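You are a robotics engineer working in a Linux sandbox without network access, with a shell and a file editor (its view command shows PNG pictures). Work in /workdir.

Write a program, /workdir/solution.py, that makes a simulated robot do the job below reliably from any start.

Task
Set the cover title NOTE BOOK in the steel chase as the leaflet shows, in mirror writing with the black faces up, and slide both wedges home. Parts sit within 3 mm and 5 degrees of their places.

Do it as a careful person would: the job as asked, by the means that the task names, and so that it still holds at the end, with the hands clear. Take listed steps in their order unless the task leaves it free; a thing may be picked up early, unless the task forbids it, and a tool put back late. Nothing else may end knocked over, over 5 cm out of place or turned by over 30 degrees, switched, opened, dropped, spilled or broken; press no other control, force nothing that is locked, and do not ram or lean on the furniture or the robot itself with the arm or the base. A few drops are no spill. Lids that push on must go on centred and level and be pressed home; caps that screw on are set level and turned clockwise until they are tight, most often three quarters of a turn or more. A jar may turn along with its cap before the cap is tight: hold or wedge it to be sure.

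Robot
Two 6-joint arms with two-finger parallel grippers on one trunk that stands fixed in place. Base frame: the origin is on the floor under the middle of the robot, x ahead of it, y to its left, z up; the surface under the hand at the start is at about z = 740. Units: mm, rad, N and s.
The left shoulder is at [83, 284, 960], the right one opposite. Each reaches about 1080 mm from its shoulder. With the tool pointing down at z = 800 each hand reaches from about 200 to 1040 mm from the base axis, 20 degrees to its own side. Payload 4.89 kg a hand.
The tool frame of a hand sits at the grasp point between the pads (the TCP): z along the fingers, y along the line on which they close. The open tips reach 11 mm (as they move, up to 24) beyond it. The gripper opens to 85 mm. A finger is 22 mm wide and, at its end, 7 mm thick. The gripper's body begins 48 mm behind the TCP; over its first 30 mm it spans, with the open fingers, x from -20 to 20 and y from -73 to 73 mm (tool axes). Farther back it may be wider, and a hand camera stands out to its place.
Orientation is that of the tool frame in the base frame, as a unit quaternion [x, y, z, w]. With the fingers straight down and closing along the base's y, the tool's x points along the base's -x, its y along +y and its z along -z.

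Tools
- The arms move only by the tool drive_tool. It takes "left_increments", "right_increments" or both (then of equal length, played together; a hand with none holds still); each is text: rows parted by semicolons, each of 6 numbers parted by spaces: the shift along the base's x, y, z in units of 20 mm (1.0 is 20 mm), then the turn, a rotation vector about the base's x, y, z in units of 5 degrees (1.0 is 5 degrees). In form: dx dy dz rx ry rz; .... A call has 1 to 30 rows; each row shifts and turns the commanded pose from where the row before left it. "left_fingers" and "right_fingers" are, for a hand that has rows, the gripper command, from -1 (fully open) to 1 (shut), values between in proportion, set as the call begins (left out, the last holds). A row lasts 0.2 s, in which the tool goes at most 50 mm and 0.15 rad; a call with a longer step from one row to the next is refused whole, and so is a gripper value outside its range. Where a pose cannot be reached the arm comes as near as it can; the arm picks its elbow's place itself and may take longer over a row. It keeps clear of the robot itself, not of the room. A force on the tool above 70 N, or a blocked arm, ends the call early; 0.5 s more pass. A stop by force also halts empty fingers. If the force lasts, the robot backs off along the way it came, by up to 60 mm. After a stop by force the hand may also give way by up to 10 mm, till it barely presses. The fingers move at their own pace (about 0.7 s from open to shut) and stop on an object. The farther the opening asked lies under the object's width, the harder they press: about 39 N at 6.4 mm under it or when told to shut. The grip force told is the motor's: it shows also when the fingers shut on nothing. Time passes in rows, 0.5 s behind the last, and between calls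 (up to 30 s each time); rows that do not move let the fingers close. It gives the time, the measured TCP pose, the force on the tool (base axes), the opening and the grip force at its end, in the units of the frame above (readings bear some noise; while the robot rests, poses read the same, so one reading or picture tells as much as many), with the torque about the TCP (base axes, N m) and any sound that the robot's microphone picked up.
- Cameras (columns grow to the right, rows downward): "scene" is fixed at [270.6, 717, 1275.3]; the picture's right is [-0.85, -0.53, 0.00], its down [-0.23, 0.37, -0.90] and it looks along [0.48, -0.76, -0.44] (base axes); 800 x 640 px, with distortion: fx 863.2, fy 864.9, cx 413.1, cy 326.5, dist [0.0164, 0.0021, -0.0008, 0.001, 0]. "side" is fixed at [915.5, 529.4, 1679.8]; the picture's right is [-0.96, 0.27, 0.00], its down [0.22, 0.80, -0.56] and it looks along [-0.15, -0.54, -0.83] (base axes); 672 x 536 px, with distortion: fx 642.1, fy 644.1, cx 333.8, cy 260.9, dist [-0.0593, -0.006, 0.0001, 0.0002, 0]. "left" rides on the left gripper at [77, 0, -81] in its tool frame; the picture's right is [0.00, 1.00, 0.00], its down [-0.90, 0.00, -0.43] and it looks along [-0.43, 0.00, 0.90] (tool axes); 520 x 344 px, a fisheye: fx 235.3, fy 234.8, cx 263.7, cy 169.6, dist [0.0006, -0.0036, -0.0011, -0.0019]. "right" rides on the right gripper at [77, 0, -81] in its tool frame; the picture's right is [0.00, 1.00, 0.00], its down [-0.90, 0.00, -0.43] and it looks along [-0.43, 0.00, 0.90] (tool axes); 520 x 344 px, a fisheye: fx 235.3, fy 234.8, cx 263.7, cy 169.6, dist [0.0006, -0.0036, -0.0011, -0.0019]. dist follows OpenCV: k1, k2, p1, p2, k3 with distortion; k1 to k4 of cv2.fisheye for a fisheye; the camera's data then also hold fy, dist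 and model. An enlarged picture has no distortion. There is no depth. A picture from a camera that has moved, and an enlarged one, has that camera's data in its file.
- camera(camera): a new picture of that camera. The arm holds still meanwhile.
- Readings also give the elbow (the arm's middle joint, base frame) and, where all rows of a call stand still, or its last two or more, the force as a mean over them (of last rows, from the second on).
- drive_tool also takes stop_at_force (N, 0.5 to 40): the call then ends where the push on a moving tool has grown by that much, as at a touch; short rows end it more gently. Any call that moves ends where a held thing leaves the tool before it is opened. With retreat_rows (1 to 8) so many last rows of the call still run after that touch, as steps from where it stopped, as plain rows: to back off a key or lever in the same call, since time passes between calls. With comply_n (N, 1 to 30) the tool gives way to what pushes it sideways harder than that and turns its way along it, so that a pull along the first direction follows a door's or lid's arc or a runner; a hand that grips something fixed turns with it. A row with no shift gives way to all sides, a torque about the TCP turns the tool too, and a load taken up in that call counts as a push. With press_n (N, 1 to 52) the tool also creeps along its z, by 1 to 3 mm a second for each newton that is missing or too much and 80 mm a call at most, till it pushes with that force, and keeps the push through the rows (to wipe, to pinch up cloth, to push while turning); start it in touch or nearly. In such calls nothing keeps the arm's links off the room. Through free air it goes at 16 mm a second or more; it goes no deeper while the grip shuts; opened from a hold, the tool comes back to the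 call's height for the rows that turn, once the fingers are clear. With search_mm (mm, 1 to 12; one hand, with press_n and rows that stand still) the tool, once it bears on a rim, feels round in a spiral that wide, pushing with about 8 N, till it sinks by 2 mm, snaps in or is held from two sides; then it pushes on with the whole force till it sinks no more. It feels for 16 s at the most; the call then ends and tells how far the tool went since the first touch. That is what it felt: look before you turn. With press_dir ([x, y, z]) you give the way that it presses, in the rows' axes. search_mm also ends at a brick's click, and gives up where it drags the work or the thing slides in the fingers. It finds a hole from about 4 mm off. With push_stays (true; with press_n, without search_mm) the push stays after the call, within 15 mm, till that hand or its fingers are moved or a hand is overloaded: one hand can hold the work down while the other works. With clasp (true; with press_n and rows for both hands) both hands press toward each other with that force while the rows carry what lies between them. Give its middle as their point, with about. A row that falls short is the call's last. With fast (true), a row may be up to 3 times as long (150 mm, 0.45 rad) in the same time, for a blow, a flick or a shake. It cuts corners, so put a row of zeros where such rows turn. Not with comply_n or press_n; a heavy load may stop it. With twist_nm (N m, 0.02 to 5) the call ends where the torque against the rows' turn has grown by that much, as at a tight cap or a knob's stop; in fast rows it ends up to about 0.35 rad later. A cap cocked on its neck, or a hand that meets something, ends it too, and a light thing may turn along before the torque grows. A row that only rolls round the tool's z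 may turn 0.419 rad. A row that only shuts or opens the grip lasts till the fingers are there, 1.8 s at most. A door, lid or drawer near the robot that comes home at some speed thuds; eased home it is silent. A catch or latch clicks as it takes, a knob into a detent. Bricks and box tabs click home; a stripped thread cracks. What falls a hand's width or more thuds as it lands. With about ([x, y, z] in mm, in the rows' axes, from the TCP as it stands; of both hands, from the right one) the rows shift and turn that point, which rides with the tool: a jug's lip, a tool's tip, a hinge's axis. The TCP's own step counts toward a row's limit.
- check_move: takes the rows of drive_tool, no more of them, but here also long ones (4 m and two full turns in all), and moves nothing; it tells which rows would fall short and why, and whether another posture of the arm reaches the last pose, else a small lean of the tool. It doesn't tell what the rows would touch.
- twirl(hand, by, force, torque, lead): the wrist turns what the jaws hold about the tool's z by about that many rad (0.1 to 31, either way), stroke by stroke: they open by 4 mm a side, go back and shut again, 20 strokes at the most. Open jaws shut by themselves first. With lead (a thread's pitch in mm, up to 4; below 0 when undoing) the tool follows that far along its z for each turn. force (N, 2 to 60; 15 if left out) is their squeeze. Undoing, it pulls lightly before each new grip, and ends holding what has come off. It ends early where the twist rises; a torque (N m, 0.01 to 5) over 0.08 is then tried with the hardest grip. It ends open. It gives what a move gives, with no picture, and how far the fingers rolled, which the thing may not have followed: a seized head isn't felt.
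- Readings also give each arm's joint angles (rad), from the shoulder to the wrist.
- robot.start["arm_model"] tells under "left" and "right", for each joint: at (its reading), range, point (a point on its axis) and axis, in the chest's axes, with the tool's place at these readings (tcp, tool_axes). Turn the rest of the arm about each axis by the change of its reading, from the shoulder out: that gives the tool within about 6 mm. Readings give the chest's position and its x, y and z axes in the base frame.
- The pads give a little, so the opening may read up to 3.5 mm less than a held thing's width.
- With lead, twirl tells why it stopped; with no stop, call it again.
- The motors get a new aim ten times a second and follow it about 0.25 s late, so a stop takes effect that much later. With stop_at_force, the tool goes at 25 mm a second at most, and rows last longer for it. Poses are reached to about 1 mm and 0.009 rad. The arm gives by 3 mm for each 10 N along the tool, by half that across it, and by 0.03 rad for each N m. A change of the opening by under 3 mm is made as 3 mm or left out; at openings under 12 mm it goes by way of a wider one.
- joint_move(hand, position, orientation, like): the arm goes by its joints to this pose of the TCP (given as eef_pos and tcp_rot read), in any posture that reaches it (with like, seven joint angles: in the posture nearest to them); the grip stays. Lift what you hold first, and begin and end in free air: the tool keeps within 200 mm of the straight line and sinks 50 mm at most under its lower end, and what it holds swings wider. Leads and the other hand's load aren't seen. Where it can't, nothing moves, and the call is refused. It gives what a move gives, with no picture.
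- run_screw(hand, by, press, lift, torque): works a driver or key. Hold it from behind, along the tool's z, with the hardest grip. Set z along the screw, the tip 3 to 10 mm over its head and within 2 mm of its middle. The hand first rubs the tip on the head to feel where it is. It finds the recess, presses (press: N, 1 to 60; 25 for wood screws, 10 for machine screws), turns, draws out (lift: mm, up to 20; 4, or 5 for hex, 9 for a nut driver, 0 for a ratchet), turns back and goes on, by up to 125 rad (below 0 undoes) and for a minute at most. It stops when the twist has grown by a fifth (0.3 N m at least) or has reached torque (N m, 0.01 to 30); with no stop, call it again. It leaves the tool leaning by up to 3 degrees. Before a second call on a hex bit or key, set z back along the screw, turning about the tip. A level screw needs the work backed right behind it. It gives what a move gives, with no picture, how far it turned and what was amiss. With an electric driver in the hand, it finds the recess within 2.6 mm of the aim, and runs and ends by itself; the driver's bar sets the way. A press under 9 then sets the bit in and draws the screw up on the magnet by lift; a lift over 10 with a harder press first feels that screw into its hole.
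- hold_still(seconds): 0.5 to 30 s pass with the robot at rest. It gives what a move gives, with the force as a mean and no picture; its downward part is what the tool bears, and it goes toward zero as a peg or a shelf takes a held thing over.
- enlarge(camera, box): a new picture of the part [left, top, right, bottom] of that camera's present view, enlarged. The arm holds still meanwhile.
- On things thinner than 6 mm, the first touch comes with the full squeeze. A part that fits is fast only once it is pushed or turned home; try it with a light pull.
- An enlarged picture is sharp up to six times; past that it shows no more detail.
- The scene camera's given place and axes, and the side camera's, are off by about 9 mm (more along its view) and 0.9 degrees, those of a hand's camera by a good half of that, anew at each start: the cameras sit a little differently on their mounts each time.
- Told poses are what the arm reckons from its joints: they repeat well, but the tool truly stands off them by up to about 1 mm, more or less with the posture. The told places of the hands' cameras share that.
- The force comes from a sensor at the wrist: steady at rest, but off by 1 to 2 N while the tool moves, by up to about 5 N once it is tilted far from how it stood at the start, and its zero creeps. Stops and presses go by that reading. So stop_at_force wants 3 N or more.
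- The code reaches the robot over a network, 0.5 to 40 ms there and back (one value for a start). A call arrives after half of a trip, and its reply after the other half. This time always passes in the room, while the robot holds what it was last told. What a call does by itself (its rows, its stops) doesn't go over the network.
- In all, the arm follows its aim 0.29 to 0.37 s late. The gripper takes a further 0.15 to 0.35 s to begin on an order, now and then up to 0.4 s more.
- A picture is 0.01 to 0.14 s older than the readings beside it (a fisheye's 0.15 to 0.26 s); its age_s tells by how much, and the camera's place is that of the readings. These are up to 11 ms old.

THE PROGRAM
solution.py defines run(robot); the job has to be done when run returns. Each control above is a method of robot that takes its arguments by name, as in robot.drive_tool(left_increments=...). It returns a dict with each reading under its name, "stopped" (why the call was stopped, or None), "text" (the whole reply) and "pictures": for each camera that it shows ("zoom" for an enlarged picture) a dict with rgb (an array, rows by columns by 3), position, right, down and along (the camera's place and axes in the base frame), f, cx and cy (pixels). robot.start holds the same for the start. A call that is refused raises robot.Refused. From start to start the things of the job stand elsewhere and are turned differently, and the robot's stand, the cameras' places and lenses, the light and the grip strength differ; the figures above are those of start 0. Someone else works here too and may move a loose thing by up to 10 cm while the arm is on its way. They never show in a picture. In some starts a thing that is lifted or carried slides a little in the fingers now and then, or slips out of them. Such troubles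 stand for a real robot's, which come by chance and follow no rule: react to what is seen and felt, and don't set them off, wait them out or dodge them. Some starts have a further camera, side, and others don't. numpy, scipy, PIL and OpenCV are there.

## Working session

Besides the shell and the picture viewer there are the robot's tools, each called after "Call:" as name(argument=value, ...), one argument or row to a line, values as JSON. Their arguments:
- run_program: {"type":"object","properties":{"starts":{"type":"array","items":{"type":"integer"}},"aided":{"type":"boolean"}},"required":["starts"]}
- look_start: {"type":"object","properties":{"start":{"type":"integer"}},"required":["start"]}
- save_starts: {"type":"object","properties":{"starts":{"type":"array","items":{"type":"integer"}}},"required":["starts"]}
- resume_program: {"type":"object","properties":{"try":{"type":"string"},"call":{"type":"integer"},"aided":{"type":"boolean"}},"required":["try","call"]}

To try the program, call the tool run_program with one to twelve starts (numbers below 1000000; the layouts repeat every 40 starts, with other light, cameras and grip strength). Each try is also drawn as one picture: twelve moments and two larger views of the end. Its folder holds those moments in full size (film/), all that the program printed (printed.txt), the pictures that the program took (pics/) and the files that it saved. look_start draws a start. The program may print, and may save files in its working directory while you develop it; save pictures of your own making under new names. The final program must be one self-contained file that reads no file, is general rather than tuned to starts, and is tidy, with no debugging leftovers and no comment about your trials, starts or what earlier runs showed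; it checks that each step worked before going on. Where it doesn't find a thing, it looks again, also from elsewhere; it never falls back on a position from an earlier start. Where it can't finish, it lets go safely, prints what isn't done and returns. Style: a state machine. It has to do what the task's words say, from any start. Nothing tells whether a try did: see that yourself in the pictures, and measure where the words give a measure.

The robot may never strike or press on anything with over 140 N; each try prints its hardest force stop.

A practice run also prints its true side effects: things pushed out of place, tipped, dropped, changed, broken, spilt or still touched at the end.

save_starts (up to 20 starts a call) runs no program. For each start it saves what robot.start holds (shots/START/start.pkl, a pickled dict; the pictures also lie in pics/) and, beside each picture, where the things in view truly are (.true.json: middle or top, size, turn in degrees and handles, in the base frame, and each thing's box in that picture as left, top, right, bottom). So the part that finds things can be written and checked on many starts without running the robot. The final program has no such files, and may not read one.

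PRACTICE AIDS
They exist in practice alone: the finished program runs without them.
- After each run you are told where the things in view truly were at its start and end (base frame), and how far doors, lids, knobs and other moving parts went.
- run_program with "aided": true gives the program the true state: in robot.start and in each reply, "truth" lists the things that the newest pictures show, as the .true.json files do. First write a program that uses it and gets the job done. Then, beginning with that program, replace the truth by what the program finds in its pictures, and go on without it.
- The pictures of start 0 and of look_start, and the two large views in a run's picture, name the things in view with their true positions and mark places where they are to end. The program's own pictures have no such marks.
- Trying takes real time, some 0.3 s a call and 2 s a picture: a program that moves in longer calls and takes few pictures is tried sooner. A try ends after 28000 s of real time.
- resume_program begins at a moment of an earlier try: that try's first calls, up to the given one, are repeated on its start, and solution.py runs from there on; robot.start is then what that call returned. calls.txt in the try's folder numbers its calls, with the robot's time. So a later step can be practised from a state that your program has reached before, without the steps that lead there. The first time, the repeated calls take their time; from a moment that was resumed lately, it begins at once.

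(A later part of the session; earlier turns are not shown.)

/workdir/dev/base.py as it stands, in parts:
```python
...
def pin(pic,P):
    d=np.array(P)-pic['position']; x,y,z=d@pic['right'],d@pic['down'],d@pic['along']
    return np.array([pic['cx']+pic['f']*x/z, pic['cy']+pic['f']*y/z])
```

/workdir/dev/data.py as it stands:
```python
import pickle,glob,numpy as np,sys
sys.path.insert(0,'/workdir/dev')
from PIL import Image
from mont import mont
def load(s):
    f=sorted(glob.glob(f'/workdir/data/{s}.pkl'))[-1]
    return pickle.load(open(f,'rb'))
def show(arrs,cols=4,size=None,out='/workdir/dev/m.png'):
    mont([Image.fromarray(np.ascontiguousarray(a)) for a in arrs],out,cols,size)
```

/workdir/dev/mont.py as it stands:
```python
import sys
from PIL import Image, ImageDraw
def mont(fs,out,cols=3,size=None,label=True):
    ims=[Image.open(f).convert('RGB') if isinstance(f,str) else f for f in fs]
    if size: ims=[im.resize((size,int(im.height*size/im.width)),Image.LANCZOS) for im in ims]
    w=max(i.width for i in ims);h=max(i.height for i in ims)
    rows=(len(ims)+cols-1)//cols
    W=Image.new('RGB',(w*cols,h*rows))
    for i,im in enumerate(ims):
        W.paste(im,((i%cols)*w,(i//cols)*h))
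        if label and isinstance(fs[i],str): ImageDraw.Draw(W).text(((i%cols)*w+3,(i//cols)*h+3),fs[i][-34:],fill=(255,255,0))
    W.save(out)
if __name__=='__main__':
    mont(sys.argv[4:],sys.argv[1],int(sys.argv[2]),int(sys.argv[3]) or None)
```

View /workdir/dev/m.png

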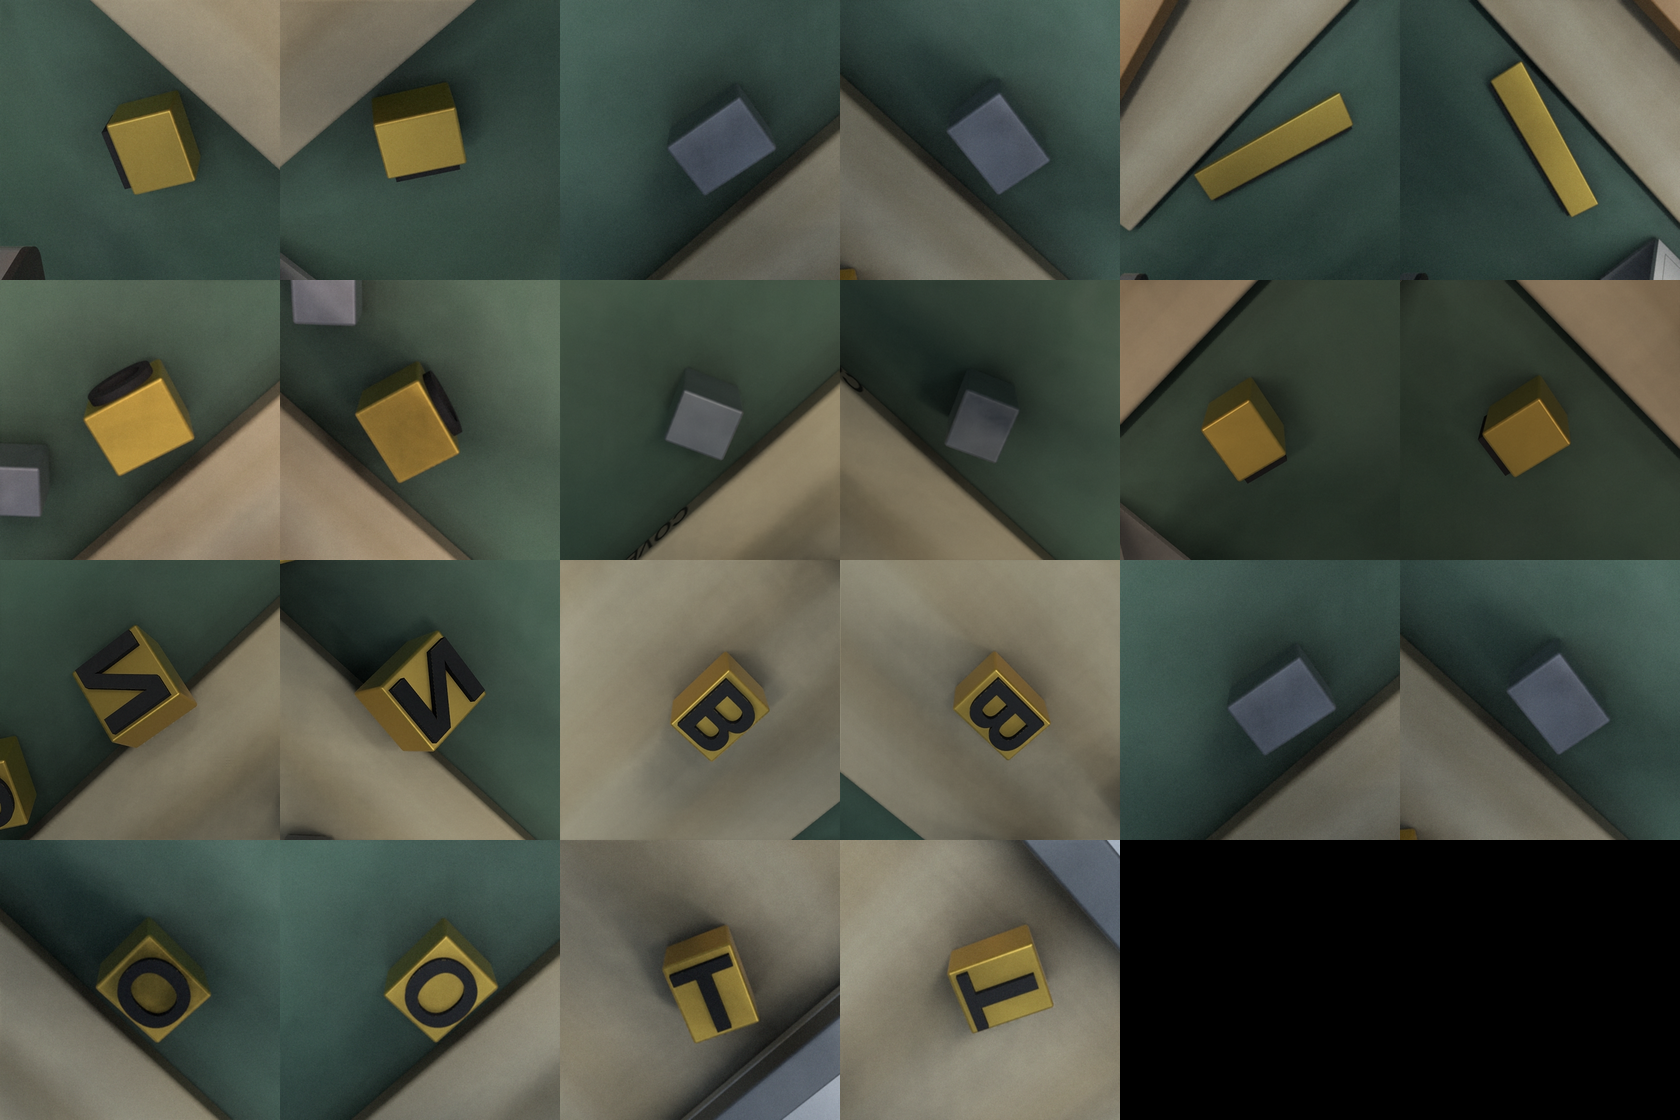

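```bash
cd /workdir/dev; cat > chroma.py <<'EOF'
from data import *
import cv2
def feat(rgb,s=1.2):
    x=np.log(cv2.GaussianBlur(rgb.astype(np.float32),(0,0),s)+4)
    return np.dstack([x[...,0]-x[...,1],x[...,2]-x[...,1],x[...,1]])
def ray(p,P):
    d=np.array(P)-p['position']; z=d@p['along']
    return np.stack([p['cx']+p['f']*(d@p['right'])/z,p['cy']+p['f']*(d@p['down'])/z],-1)
pts={}
for s in (0,25,27,29,34,13):
    d=load(s)
    for cam in ('right','left'):
        F=np.concatenate([feat(p['rgb'])[::6,::6].reshape(-1,3) for p in d['pics'] if p['cam']==cam and p['tag']=='calib'])
        m=(F[:,0]-F[:,1]>0.1)&(F[:,0]>-0.1)
        bd=np.median(F[m],0)
        G=np.concatenate([feat(p['rgb'])[::6,::6].reshape(-1,3) for p in d['pics'] if p['cam']==cam and p['tag']=='survey'])
        tb=np.median(G[G[:,0]<bd[0]-0.2],0)
        print(s,cam,'board',bd.round(2),'table-board',(tb-bd).round(2))
        for p in d['pics']:
            if p['cam']!=cam: continue
            f=feat(p['rgb'])-bd
            k=p['tag'].split()
            key='other' if k[0] in('survey',) else 'calib' if k[0]=='calib' else k[0] if k[0] in('brass','lead') else k[1]
            pts.setdefault(key,[]).append((f[::3,::3] if key in('other','calib') else f[150:370:2,150:370:2]).reshape(-1,3))
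ims=[]
for k,v in pts.items():
    v=np.concatenate(v)
    H=np.histogram2d(v[:,1],v[:,0],bins=(260,260),range=((-1.6,1.0),(-0.9,1.0)))[0]
    im=cv2.applyColorMap((np.log1p(H)/np.log1p(H.max())*255).astype(np.uint8),cv2.COLORMAP_TURBO)[...,::-1]
    im=cv2.resize(im,(520,520),interpolation=cv2.INTER_NEAREST).copy()
    for a in np.arange(-0.8,1.01,0.2):
        x=int((a+.9)/1.9*520); cv2.line(im,(x,0),(x,520),(110,110,110),1); cv2.putText(im,'%.1f'%a,(x-10,515),0,0.35,(255,255,255))
    for b in np.arange(-1.4,1.01,0.2):
        y=int((b+1.6)/2.6*520); cv2.line(im,(0,y),(520,y),(110,110,110),1); cv2.putText(im,'%.1f'%b,(0,y),0,0.35,(255,255,255))
    cv2.putText(im,k,(400,20),0,0.6,(255,255,255)); ims.append(im)
show(ims,3)
EOF
python3 chroma.py
```

```text
0 right board [ 0.05 -0.19  4.88] table-board [-0.32  0.05 -0.39]
0 left board [ 0.07 -0.18  4.96] table-board [-0.31  0.04 -0.32]
25 right board [ 0.04 -0.14  4.93] table-board [-0.32  0.05 -0.44]
25 left board [ 0.04 -0.16  4.9 ] table-board [-0.32  0.04 -0.25]
27 right board [ 0.13 -0.21  5.01] table-board [-0.32  0.04 -0.42]
27 left board [ 0.1  -0.21  5.  ] table-board [-0.31  0.04 -0.28]
29 right board [ 0.05 -0.16  4.75] table-board [-0.32  0.05 -0.35]
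29 left board [ 0.06 -0.16  4.75] table-board [-0.32  0.05 -0.25]
34 right board [ 0.09 -0.24  4.83] table-board [-0.32  0.06 -0.44]
34 left board [ 0.13 -0.24  4.88] table-board [-0.31  0.04 -0.27]
13 right board [ 0.07 -0.2   4.77] table-board [-0.33  0.05 -0.46]
13 left board [ 0.14 -0.23  4.76] table-board [-0.31  0.04 -0.26]
```

View /workdir/dev/m.png

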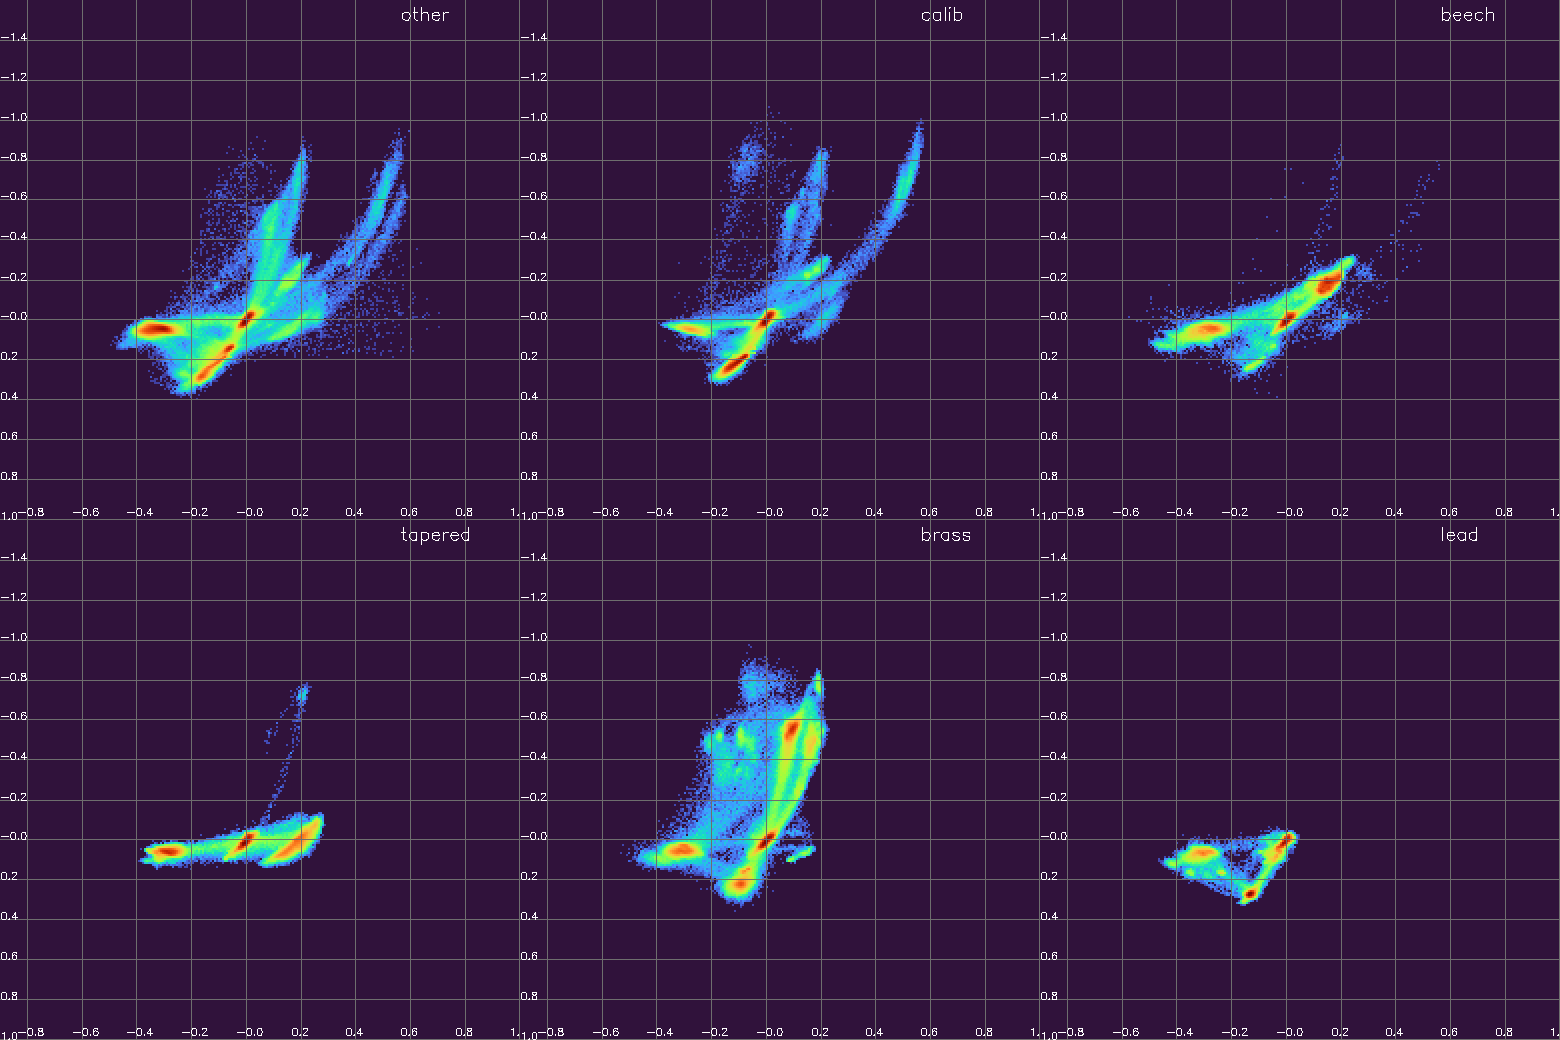

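```bash
cd /workdir; mkdir -p src
cat > src/a_geometry.py <<'EOF'
"""Sets NOTE BOOK in the steel chase and locks it up with the two wedges.

Lengths are in mm. A pose is a 4 x 4 matrix in the robot's base frame. The frame of the
chase has its origin on the floor, in the inner corner that the leaflet shows top left;
x runs to the right along the head, y towards the head (so the forme lies at y < 0).
"""
import itertools

import cv2
import numpy as np
from scipy.optimize import least_squares
from scipy.spatial.transform import Rotation

UP = np.array([0.0, 0.0, 1.0])
DOWN = np.diag([-1.0, 1.0, -1.0])


# ---------------------------------------------------------------- geometry

def pose(position=(0, 0, 0), rotation=np.eye(3)):
    matrix = np.eye(4)
    matrix[:3, :3], matrix[:3, 3] = rotation, position
    return matrix


def turn(axis, degrees):
    axis = np.eye(3)["xyz".index(axis)] if isinstance(axis, str) else axis
    return Rotation.from_rotvec(axis * np.radians(degrees)).as_matrix()


def flat(x, y, z, yaw):
    return pose((x, y, z), turn("z", yaw))


def shifted(matrix, shift):
    return pose(matrix[:3, 3] + shift, matrix[:3, :3])


def inverse(matrix):
    return np.linalg.inv(matrix)


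def apply(matrix, points):
    """Points carried by one pose, or by each of a stack of poses."""
    points = np.asarray(points, float)
    if matrix.ndim == 2:
        return points @ matrix[:3, :3].T + matrix[:3, 3]
    return points @ matrix[:, :3, :3].transpose(0, 2, 1) + matrix[:, None, :3, 3]


def nudged(poses, steps):
    """Poses moved by steps of (shift, rotation vector), each about its own origin."""
    steps = np.atleast_2d(steps)
    result = np.array(np.broadcast_to(poses, (len(steps), 4, 4)))
    result[:, :3, :3] = Rotation.from_rotvec(steps[:, 3:]).as_matrix() @ result[:, :3, :3]
    result[:, :3, 3] += steps[:, :3]
    return result


def yaw_of(matrix):
    return np.degrees(np.arctan2(matrix[1, 0], matrix[0, 0]))


def wrap(degrees):
    return (degrees + 180) % 360 - 180


def unit(vector):
    return vector / (np.linalg.norm(vector, axis=-1, keepdims=True) + 1e-9)


def box_corners(x, y, z):
    return np.array(list(itertools.product(x, y, z)), float)


def hull(points):
    return cv2.convexHull(np.asarray(points, np.float32)[:, :2].copy())[:, 0]
EOF
cat > src/c_view.py <<'EOF'
# ---------------------------------------------------------------- pictures

# Shades of each material as (log R/G, log B/G), counted from the colour of the board.
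SHADES = {
    "board": [(0, 0), (0.03, -0.03), (-0.04, 0.06), (-0.09, 0.02)],
    "table": [(-0.24, 0.05), (-0.32, 0.05), (-0.42, 0.11), (-0.27, 0.15)],
    "grey": [(-0.07, 0.19), (-0.11, 0.24), (-0.14, 0.29), (-0.2, 0.33)],
    "beech": [(0.1, -0.13), (0.15, -0.18), (0.22, -0.28)],
    "walnut": [(0.06, 0.12), (0.13, 0.07), (0.19, 0.0), (0.26, -0.08)],
    "brass": [(0.05, -0.4), (0.09, -0.55), (0.17, -0.5), (0.19, -0.78), (-0.14, -0.33),
              (-0.15, -0.52), (-0.05, -0.75)],
    "orange": [(0.42, -0.42), (0.5, -0.62), (0.56, -0.88)],
}
MATERIALS = list(SHADES)
SOFTNESS = 0.025


def log_colours(rgb, blur):
    """Per pixel: log R/G, log B/G and log G."""
    red, green, blue = cv2.split(np.log(cv2.GaussianBlur(rgb.astype(np.float32), (0, 0), blur) + 4))
    return cv2.merge([red - green, blue - green, green])


def sample(image, pixels):
    """Image values at pixel positions of any shape."""
    points = pixels.reshape(-1, 2).astype(np.float32)
    count = len(points)
    points = np.resize(points, (count // 1024 + 1, 1024, 2))
    values = cv2.remap(image, points, None, cv2.INTER_LINEAR, borderMode=cv2.BORDER_REPLICATE)
    return values.reshape(-1, *image.shape[2:])[:count].reshape(pixels.shape[:-1] + image.shape[2:])


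def camera_pose(picture):
    axes = np.column_stack([picture["right"], picture["down"], picture["along"]])
    return pose(picture["position"], Rotation.from_matrix(axes).as_matrix())


class Camera:
    """What is learnt about a hand's camera: its mounting error and its colour cast."""

    def __init__(self):
        self.error = np.eye(4)
        self.board_colour = None

    def balance(self, views):
        """Takes the commonest warm colour in the views as that of the board."""
        colours = np.concatenate([log_colours(v.rgb, 1.5)[::5, ::5].reshape(-1, 3) for v in views])
        warm = colours[(colours[:, 0] > -0.08) & (colours[:, 0] - colours[:, 1] > 0.12)]
        if len(warm) > 300:
            self.board_colour = np.median(warm, axis=0).astype(np.float32)
            for view in views:
                view.cache.clear()
        return self.board_colour is not None


class View:
    """An enlarged (pinhole) picture of a hand's camera."""

    def __init__(self, picture, camera, hand_solids=()):
        self.rgb, self.camera = picture["rgb"], camera
        self.told = camera_pose(picture)
        self.focal = picture["f"]
        self.middle = np.array([picture["cx"], picture["cy"]]) - 0.5
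        self.hand_solids = hand_solids
        self.cache = {}

    @property
    def pose(self):
        return self.told @ self.camera.error

    @property
    def eye(self):
        return self.pose[:3, 3]

    def project(self, points, camera=None):
        camera = self.pose if camera is None else camera
        local = (points - camera[:3, 3]) @ camera[:3, :3]
        return self.middle + self.focal * local[..., :2] / np.maximum(local[..., 2:], 5.0)

    def rays(self, pixels):
        pixels = np.asarray(pixels, float)
        local = np.concatenate([(pixels - self.middle) / self.focal, np.ones_like(pixels[..., :1])], -1)
        return local @ self.pose[:3, :3].T

    def on_plane(self, pixels, z):
        rays = self.rays(pixels)
        return self.eye + rays * (z - self.eye[2]) / np.minimum(rays[..., 2:], -0.05)

    def scale(self, point):
        """Pixels to the mm at a point."""
        return self.focal / max((point - self.eye) @ self.pose[:3, 2], 20.0)

    def paint(self, solids, grow=0):
        """Mask of what these convex solids, each given by its corners, cover."""
        mask = np.zeros(self.rgb.shape[:2], np.uint8)
        for corners in solids:
            outline = np.clip(hull(self.project(corners)), -20000, 20000)
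            cv2.fillConvexPoly(mask, np.round(outline * 8).astype(np.int32), 1, shift=3)
        return cv2.dilate(mask, np.ones((2 * grow + 1,) * 2, np.uint8)) > 0

    def _cached(self, key, make):
        if key not in self.cache:
            self.cache[key] = make()
        return self.cache[key]

    def free(self):
        """Pixels that are neither on the rim of the picture nor hidden by the hand."""
        def make():
            mask = ~self.paint(self.hand_solids, 4)
            mask[:2], mask[-2:], mask[:, :2], mask[:, -2:] = False, False, False, False
            return mask
        return self._cached("free", make)

    def shows(self, points):
        return sample(self.free().astype(np.float32), self.project(points)) > 0.9

    def colours(self, blur=1.0):
        return self._cached(blur, lambda: log_colours(self.rgb, blur) - self.camera.board_colour)

    def share(self, material):
        """Per pixel, from 0 to 1, how surely it shows this material (or "black")."""
        return self._cached("shares", self._classify)[material]

    def _classify(self):
        colours = self.colours()
        a, b, light = cv2.split(colours)
        distance = np.array([np.min([np.hypot(a - p, b - q) for p, q in SHADES[m]], axis=0)
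                             for m in MATERIALS])
        distance[MATERIALS.index("walnut")] += 0.25 * np.maximum(light + 0.3, 0)
        weight = np.exp((distance.min(axis=0) - distance) / SOFTNESS)
        shares = dict(zip(MATERIALS, weight / weight.sum(axis=0)))
        dark = np.clip((-0.75 - light) / 0.3, 0, 1)
        shares["black"] = shares["grey"] * dark
        shares["lead"] = shares["grey"] * (1 - dark)
        return shares
EOF
cat > dev/vt.py <<'EOF'
from data import *
import os,time
for f in sorted(glob.glob('/workdir/src/[a-e]_*.py')): exec(compile(open(f).read(),f,'exec'))
COL=dict(board=(200,190,150),table=(0,90,40),lead=(130,130,255),black=(0,0,0),beech=(255,0,255),walnut=(120,40,0),brass=(255,255,0),orange=(255,100,0))
def labelimg(v):
    return np.clip(sum(v.share(m)[...,None]*np.array(c) for m,c in COL.items()),0,255).astype(np.uint8)
def finger_solids(p):
    T=pose(p['tcp'],Rotation.from_quat(p['quat']).as_matrix())
    return [apply(T,box_corners((-12,12),(s*41,s*56),(-30,12))) for s in(-1,1)]+[apply(T,box_corners((-16,16),(s*36,s*73),(-78,-26))) for s in(-1,1)]
def views(s):
    d=load(s); cams={h:Camera() for h in('left','right')}
    V=[]
    for p in d['pics']:
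        v=View(p,cams[p['cam']],finger_solids(p)); v.p=p; V.append(v)
    for h in cams: cams[h].balance([v for v in V if v.p['cam']==h and v.p['tag'] in('survey','calib')])
    return d,cams,V
EOF
cd dev; python3 -c "
from vt import *
a=[]
for s in (25,13,34):
    d,cams,V=views(s)
    S=[v for v in V if v.p['tag']=='survey']
    C=[v for v in V if v.p['tag'] not in('survey','calib')]
    for v in [S[1],S[2],S[5]]+[c for c in C if 'lead' in c.p['tag']][:1]+[c for c in C if 'letter' in c.p['tag']][:1]+[c for c in C if 'rule' in c.p['tag'] or 'short' in c.p['tag']][:1]:
        a.append(labelimg(v)*(0.5+0.5*v.free()[...,None]))
show([x.astype(np.uint8) for x in a],6,300)
"
```

```text
(no output)
```

View /workdir/dev/m.png

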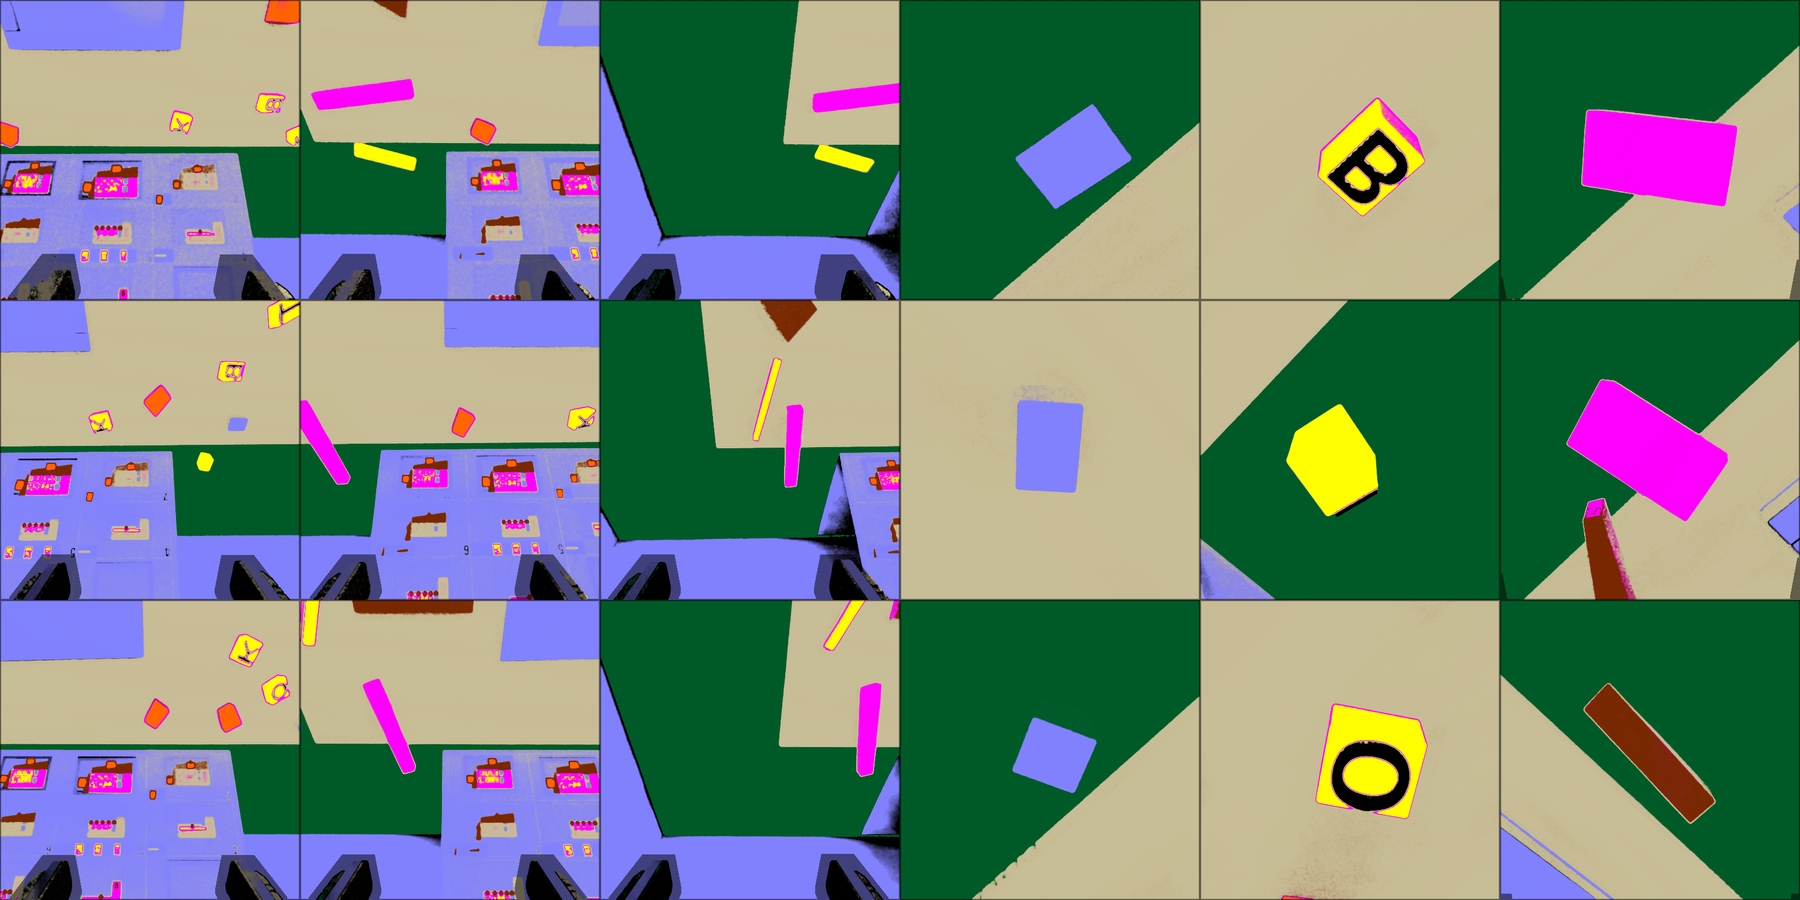

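```bash
cd /workdir; cat > src/d_site.py <<'EOF'
# ---------------------------------------------------------------- the work place

def components(mask, least):
    """Pixel coordinates of each patch of a mask that has at least so many pixels."""
    count, labels, stats, _ = cv2.connectedComponentsWithStats(mask.astype(np.uint8))
    return [np.argwhere(labels == i)[:, ::-1] for i in range(1, count) if stats[i, 4] >= least]


def morph(mask, operation, size):
    kernel = cv2.getStructuringElement(cv2.MORPH_ELLIPSE, (size, size))
    return cv2.morphologyEx(mask.astype(np.uint8), operation, kernel) > 0


class Plan:
    """The views laid together into a map from above, as if all lay at one height."""
    ORIGIN, CELL, CELLS = np.array([350.0, -850.0]), 2.0, (420, 700)

    def __init__(self, views, z):
        grid = self.place(np.dstack(np.meshgrid(*map(np.arange, self.CELLS))))
        grid = np.dstack([grid, np.full(grid.shape[:2], z)])
        self.label = np.full(grid.shape[:2], -1)
        steepest = np.full(grid.shape[:2], 0.3)
        for view in views:
            steep = unit(view.eye - grid)[..., 2] * view.shows(grid)
            shares = np.dstack([view.share(m) for m in MATERIALS[:3]]).astype(np.float32)
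            shares = sample(shares, view.project(grid))
            label = np.where(shares.max(axis=2) > 0.5, shares.argmax(axis=2), -1)
            self.label = np.where(steep > steepest, label, self.label)
            steepest = np.maximum(steep, steepest)

    def place(self, cells):
        return self.ORIGIN + self.CELL * cells

    def patches(self, material, area):
        mask = morph(self.label == MATERIALS.index(material), cv2.MORPH_OPEN, 3)
        return [self.place(p) for p in components(mask, area / self.CELL ** 2)]


def spot_chase(views, z):
    """Rough pose of the middle of the chase's rim: the grey patch of its size."""
    best, least = None, 45.0
    for patch in Plan(views, z).patches("grey", 18000):
        (x, y), size, yaw = cv2.minAreaRect(hull(patch))
        if size[0] < size[1]:
            size, yaw = size[::-1], yaw + 90
        misfit = np.abs(np.array(size) - CHASE_OUTSIDE).sum()
        if misfit < least:
            best, least = flat(x, y, z, yaw), misfit
    return best


def spot_board(views, z):
    """The board's outline, and the foot of the leaflet behind it as (x, least y, most y)."""
    plan = Plan(views, z)
    patches = plan.patches("board", 30000)
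    if not patches:
        return None, None
    outline = cv2.boxPoints(cv2.minAreaRect(hull(max(patches, key=len))))
    back = outline[:, 0].max()
    grey = np.concatenate(plan.patches("grey", 2000) + [np.zeros((0, 2))])
    grey = grey[(grey[:, 0] > back - 5) & (grey[:, 0] < back + 45) & (grey[:, 1] < outline[:, 1].max())]
    if len(grey) < 500:
        return outline, None
    return outline, (np.percentile(grey[:, 0], 1), *np.percentile(grey[:, 1], (0.2, 99.8)))


def rim_marks(view, rim, reach):
    """Where the outer edge of the rim shows in a view: (points of the rim, normals, pixels)."""
    grey = view.colours()[..., 1] - view.colours()[..., 0]
    corners = np.array([[-1, -1, 0], [1, -1, 0], [1, 1, 0], [-1, 1, 0]]) * np.append(RIM_SEEN, 0) / 2
    scale = view.scale(rim[:3, 3])
    offsets = np.arange(-reach * scale - 4, reach * scale + 4.1, 0.5)
    marks = []
    for start, end in zip(corners, np.roll(corners, -1, axis=0)):
        for share in np.linspace(0.12, 0.88, 7):
            points = start + np.outer(share + np.linspace(-0.05, 0.05, 21), end - start)
            world = apply(rim, points)
            pixels = view.project(world)
            along = unit(pixels[-1] - pixels[0])
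            normal = np.array([-along[1], along[0]])
            normal *= np.sign(normal @ (pixels[10] - view.project(rim[:3, 3])))
            if not view.shows(world).all():
                continue
            profile = sample(grey, pixels[:, None] + offsets[:, None] * normal).mean(axis=0)
            drop = np.convolve(profile, [-1] * 4 + [0] + [1] * 4, "valid") / 4
            peak = drop.argmax()
            if drop[peak] > 0.05 and 3 < peak < len(drop) - 4:
                weight = np.maximum(drop[peak - 4:peak + 5] - 0.5 * drop[peak], 0)
                offset = weight @ offsets[peak:peak + 9] / weight.sum()
                marks.append((points[10], normal, pixels[10] + offset * normal))
    return [np.array(column) for column in zip(*marks)]


def fit_rim(views, rim, reaches=(12, 4, 2), calibrate=False):
    """The rim's pose on its level, or None; if asked, the camera's mounting error is fitted too."""
    camera = views[0].camera
    for reach in reaches:
        marks = [(v, *m) for v in views for m in [rim_marks(v, rim, reach)] if m]
        if not marks:
            return None

        def place(p):
            return nudged(rim, [p[0], p[1], 0, 0, 0, p[2] / 100])[0]

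        def mount(p):
            return nudged(camera.error, np.append(p[3:6], p[6:] / 200))[0] if calibrate else camera.error

        def misses(p):
            return np.concatenate(
                [((v.project(apply(place(p), points), v.told @ mount(p)) - pixels) * normals).sum(axis=1)
                 / v.scale(rim[:3, 3]) for v, points, normals, pixels in marks] + [0.01 * p])

        fit = least_squares(misses, np.zeros(9 if calibrate else 3), loss="soft_l1", f_scale=reach / 10)
        rim, camera.error = place(fit.x), mount(fit.x)
    good = np.abs(fit.fun[:-len(fit.x)]) < 1.0
    points = np.concatenate([m[1] for m in marks])[good]
    on_ends = (np.abs(points[:, 0]) > RIM_SEEN[0] / 2 - 1).sum()
    return rim if good.mean() > 0.7 and min(on_ends, len(points) - on_ends) >= 3 else None
EOF
cat > src/b_parts.py <<'EOF'
CHASE_OUTSIDE=np.array([202.,162.]); RIM_SEEN=np.array([201.4,161.4])
EOF
cd dev; cat > t_site.py <<'EOF'
from vt import *
for s in (0,25,27,29,34,13):
    d,cams,V=views(s)
    t0=time.time()
    S=[v for v in V if v.p['tag']=='survey']
    tr=[t for t in d['things'] if 'chase' in t['name']][0]
    rim=spot_chase(S,771)
    print(s,'truth',tr['centre'],tr['yaw'],'rough',rim[:2,3].round(1),round(yaw_of(rim),1))
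    for h in('right','left'):
        C=[v for v in V if v.p['tag']=='calib' and v.p['cam']==h]
        r=fit_rim(C,rim,(14,5,2,2),True)
        e=cams[h].error
        print('  ',h,r[:2,3].round(2),round(yaw_of(r),2),'err',e[:3,3].round(2),np.degrees(Rotation.from_matrix(e[:3,:3]).as_rotvec()).round(2),
          'single',[ (fit_rim([v],r,(2,))[:2,3]-r[:2,3]).round(1).tolist() for v in C])
    o,l=spot_board(S,752)
    c=np.array(tr['centre'][:2])
    print('   board',o.min(0).round(),o.max(0).round(),'leaflet',np.round(l),round(time.time()-t0,1))
EOF
python3 t_site.py
```

```text
0 truth [745.0, -159.0, 761.0] 76.0 rough [ 747.5 -158.9] 75.7
   right [ 744.49 -159.73] 76.26 err [-4.17  2.6  -7.48] [ 0.43  0.66 -0.07] single [[0.0, 0.0], [-0.1, 0.0], [0.1, 0.0], [-0.1, -0.1]]
   left [ 744.6  -159.62] 73.96 err [ 0.92  3.33 -1.53] [ 0.79 -1.04  1.27] single [[0.1, 0.0], [0.2, -0.1], [-0.3, 0.0], [-0.1, -0.3]]
   board [ 606. -542.] [936. 304.] leaflet [ 934. -847.   94.] 1.4
25 truth [631.0, -70.0, 761.0] -90.0 rough [624. -60.] 90.0
   right [631.58 -70.15] 88.61 err [-5.85  0.62 12.68] [ 0.   -0.53  1.26] single [[0.1, -0.1], [0.0, 0.1], [0.0, -0.2], [-0.2, 0.1]]
   left [630.12 -69.91] 90.26 err [-6.56 -0.92 -2.57] [ 0.26  0.06 -0.14] single [[0.2, 0.0], [-0.1, -0.1], [0.0, 0.1], [-0.2, 0.0]]
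   board [ 502. -493.] [841. 351.] leaflet [ 836. -850.  144.] 1.3
27 truth [631.0, -170.0, 761.0] -90.0 rough [ 623. -173.] 90.0
   right [ 631.08 -170.07] 91.95 err [-0.02 -0.91 10.37] [-0.39  0.8  -1.74] single [[0.1, -0.0], [-0.1, 0.0], [0.2, 0.0], [-0.2, -0.1]]
   left [ 630.82 -169.82] 96.03 err [-7.34 -4.55 -0.62] [-0.37  3.53 -5.29] single [[-0.1, -0.1], [-0.2, 0.2], [0.2, -0.8], [0.2, 0.2]]
   board [ 497. -599.] [850. 260.] leaflet [ 846. -850.   32.] 1.4
29 truth [681.0, -220.0, 761.0] -90.0 rough [ 679. -227.] 90.0
   right [ 681.47 -219.59] 82.25 err [ 9.22  1.23 10.37] [ 0.22 -2.93  7.58] single [[0.3, -0.1], [-0.4, 0.1], [0.0, 0.0], [-0.2, -0.1]]
   left [ 681.89 -218.9 ] 92.48 err [-3.89  4.06 -5.38] [-0.33  1.25 -2.23] single [[0.1, -0.2], [-0.3, 0.1], [0.1, -0.3], [0.1, 0.2]]
   board [ 542. -652.] [902. 206.] leaflet [ 898. -440.  -19.] 1.3
34 truth [640.0, -108.0, 761.0] -89.0 rough [ 637.1 -107.1] 91.0
   right [ 639.8  -107.54] 91.52 err [-0.39  3.79  3.32] [ 0.31  0.07 -0.46] single [[0.0, 0.0], [-0.1, -0.0], [-0.0, 0.1], [0.0, -0.1]]
   left [ 639.8  -107.58] 91.46 err [-4.96 -4.61 12.95] [-0.09 -0.2  -0.53] single [[-0.2, -0.1], [0.0, 0.2], [-0.1, -0.2], [0.3, -0.0]]
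   board [ 510. -492.] [834. 352.] leaflet [ 830. -850.  142.] 1.2
13 truth [631.0, -170.0, 761.0] -90.0 rough [ 625.4 -170.3] 89.1
   right [ 631.49 -170.39] 83.69 err [6.92 4.77 7.93] [ 0.5  -3.34  6.17] single [[0.0, 0.1], [-0.6, -0.4], [0.1, 0.6], [0.2, -0.4]]
   left [ 630.5  -170.18] 90.28 err [ 2.18 -3.14 -0.26] [-0.22  0.55 -0.3 ] single [[-0.1, -0.2], [-0.1, 0.3], [0.0, -0.4], [0.2, 0.1]]
   board [ 487. -602.] [856. 254.] leaflet [ 852. -396.   38.] 1.3
```

```bash
cd /workdir; python3 - <<'EOF'
s=open('src/d_site.py').read()
a=s.index('def spot_board'); b=s.index('def rim_marks')
s=s[:a]+'''class Site:
    """The fixed things: the board on the table, the leaflet behind it, the walls."""

    def __init__(self, board, leaflet, walls, level):
        self.board, self.leaflet, self.walls, self.level = board, leaflet, walls, level

    @staticmethod
    def spot(views, level):
        """The site as the views show it, given the height of the board's top; or None."""
        plan = Plan(views, level)
        boards, tables = plan.patches("board", 30000), plan.patches("table", 10000)
        if not boards or not tables:
            return None
        board = cv2.boxPoints(cv2.minAreaRect(hull(max(boards, key=len))))
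        (_, right), (back, left) = board.min(axis=0), board.max(axis=0)
        grey = np.concatenate(plan.patches("grey", 2000) + [np.zeros((0, 2))])
        grey = grey[(np.abs(grey[:, 0] - back - 15) < 25) & (grey[:, 1] > right - 50) & (grey[:, 1] < left)]
        if len(grey) < 500:
            return None
        leaflet = np.percentile(grey[:, 0], 2), *np.percentile(grey[:, 1], (0.2, 99.8))
        table = np.concatenate(tables)
        return Site(board, leaflet, (table[:, 0].max(), table[:, 1].min()), level)

    def inside_board(self, point):
        """How far a point lies inside the board's edge (below 0: outside)."""
        return cv2.pointPolygonTest(self.board, (float(point[0]), float(point[1])), True)

    def in_reach_of_job(self, point):
        """Whether a loose part could lie there: near the board, and not on the leaflet."""
        foot, right, left = self.leaflet
        on_leaflet = point[0] > foot + 3 and right - 10 < point[1] < left + 10
        return self.inside_board(point) > -150 and not on_leaflet


'''+s[b:]
s=s.replace("+ [0.01 * p])","+ [p * prior])").replace("        def place(p):","        prior = np.array([0, 0, 0] + [0.05] * 3 + [0.1] * 3)[:9 if calibrate else 3]\n\n        def place(p):").replace("np.zeros(9 if calibrate else 3), loss","np.zeros(len(prior)), loss")
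open('src/d_site.py','w').write(s)
s=open('dev/vt.py').read()
s+='''
def calibrated(s):
    d,cams,V=views(s)
    S=[v for v in V if v.p['tag']=='survey']
    rim=spot_chase(S,771)
    for h in('right','left'):
        C=[v for v in V if v.p['tag'] in('calib','survey') and v.p['cam']==h]
        r=fit_rim(C,rim,(14,5,2,2),True)
        if h=='right': rr=r
        d['rim'+h]=r
    return d,cams,V,rr,Site.spot(S,752)
def rectify(v,T,half,K=10):
    g=np.dstack(np.meshgrid(np.arange(-half[0],half[0],1/K),-np.arange(-half[1],half[1],1/K)))
    P=apply(T,np.dstack([g,0*g[...,0]]).reshape(-1,3)).reshape(*g.shape[:2],3)
    return sample(v.rgb,v.project(P))
'''
open('dev/vt.py','w').write(s)
EOF
cd dev; cat > t_site.py <<'EOF'
from vt import *
ims={}
for s in (0,25,27,29,34,13):
    d,cams,V,rim,site=calibrated(s)
    tr=[t for t in d['things'] if 'chase' in t['name']][0]
    print(s,'truth',tr['centre'],tr['yaw'])
    for h in cams:
        e=cams[h].error; r=d['rim'+h]
        print('  ',h,r[:2,3].round(2),round(yaw_of(r),2),'err',e[:3,3].round(2),np.degrees(Rotation.from_matrix(e[:3,:3]).as_rotvec()).round(2))
    print('   ',site.board.min(0).round(),site.board.max(0).round(),np.round(site.leaflet),site.walls)
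    T={tuple(t['centre']):t for t in d['things']}
    for v in V:
        if 'letter' in v.p['tag'] and T[tuple(v.p['target'])]['tilt']==0:
            t=T[tuple(v.p['target'])]
            ims.setdefault(t['name'][-1],[]).append(rectify(v,flat(*t['centre'][:2],t['foot_top_z'][1],t['yaw']),(16,16)))
print({k:len(v) for k,v in ims.items()})
a=[]
for k,v in ims.items():
    for im in v[:2]:
        im=np.clip(im*1.4,0,255).astype(np.uint8)
        for i in range(-15,16,5):
            cv2.line(im,(160+i*10,0),(160+i*10,320),(255,0,0) if i==0 else (0,200,255),1); cv2.line(im,(0,160+i*10),(320,160+i*10),(255,0,0) if i==0 else (0,200,255),1)
        a.append(im)
show(a,4)
EOF
python3 t_site.py
```

```text
0 truth [745.0, -159.0, 761.0] 76.0
   left [ 744.61 -159.62] 73.96 err [ 0.92  3.33 -1.53] [ 0.79 -1.04  1.27]
   right [ 744.55 -159.77] 75.25 err [-3.24  3.34 -7.65] [0.55 0.25 0.85]
    [ 606. -542.] [936. 304.] [ 940. -334.   90.] (np.float64(1148.0), np.float64(-788.0))
25 truth [631.0, -70.0, 761.0] -90.0
   left [630.12 -69.9 ] 90.06 err [-6.76 -1.02 -2.56] [0.25 0.05 0.07]
   right [631.47 -70.15] 88.49 err [-5.73 -1.3  12.27] [-0.41 -0.58  1.37]
    [ 500. -493.] [841. 351.] [ 848. -278.  144.] (np.float64(1042.0), np.float64(-738.0))
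27 truth [631.0, -170.0, 761.0] -90.0
   left [ 630.82 -169.84] 94.86 err [-6.95 -4.65 -0.66] [-0.38  3.18 -4.17]
   right [ 631.09 -169.97] 90.12 err [-0.2  -1.36  9.94] [-0.5   0.41 -0.08]
    [ 500. -595.] [848. 258.] [ 844. -390.   30.] (np.float64(1056.0), np.float64(-832.0))
29 truth [681.0, -220.0, 761.0] -90.0
   left [ 681.89 -218.9 ] 92.48 err [-3.89  4.06 -5.38] [-0.33  1.25 -2.23]
   right [ 681.22 -219.73] 90.18 err [ 1.95 -3.16  9.14] [-0.55  0.65  0.4 ]
    [ 558. -645.] [887. 206.] [ 892. -430.  -10.] (np.float64(1092.0), np.float64(-850.0))
34 truth [640.0, -108.0, 761.0] -89.0
   left [ 639.79 -107.57] 91.99 err [-4.47 -4.53 12.9 ] [-0.09 -0.16 -1.08]
   right [ 639.84 -107.51] 91.06 err [-1.06  4.04  3.27] [0.35 0.07 0.05]
    [ 510. -492.] [834. 352.] [ 842. -280.  142.] (np.float64(1042.0), np.float64(-736.0))
13 truth [631.0, -170.0, 761.0] -90.0
   left [ 630.51 -170.18] 90.37 err [ 2.16 -3.15 -0.26] [-0.22  0.57 -0.39]
   right [ 631.3  -170.44] 89.91 err [-2.62  2.62  7.33] [0.16 0.24 0.89]
    [ 502. -592.] [839. 253.] [ 844. -389.   42.] (np.float64(1046.0), np.float64(-834.0))
{'b': 8, 'o': 8, 't': 4, 'e': 4, 'k': 4, 'n': 2}
```

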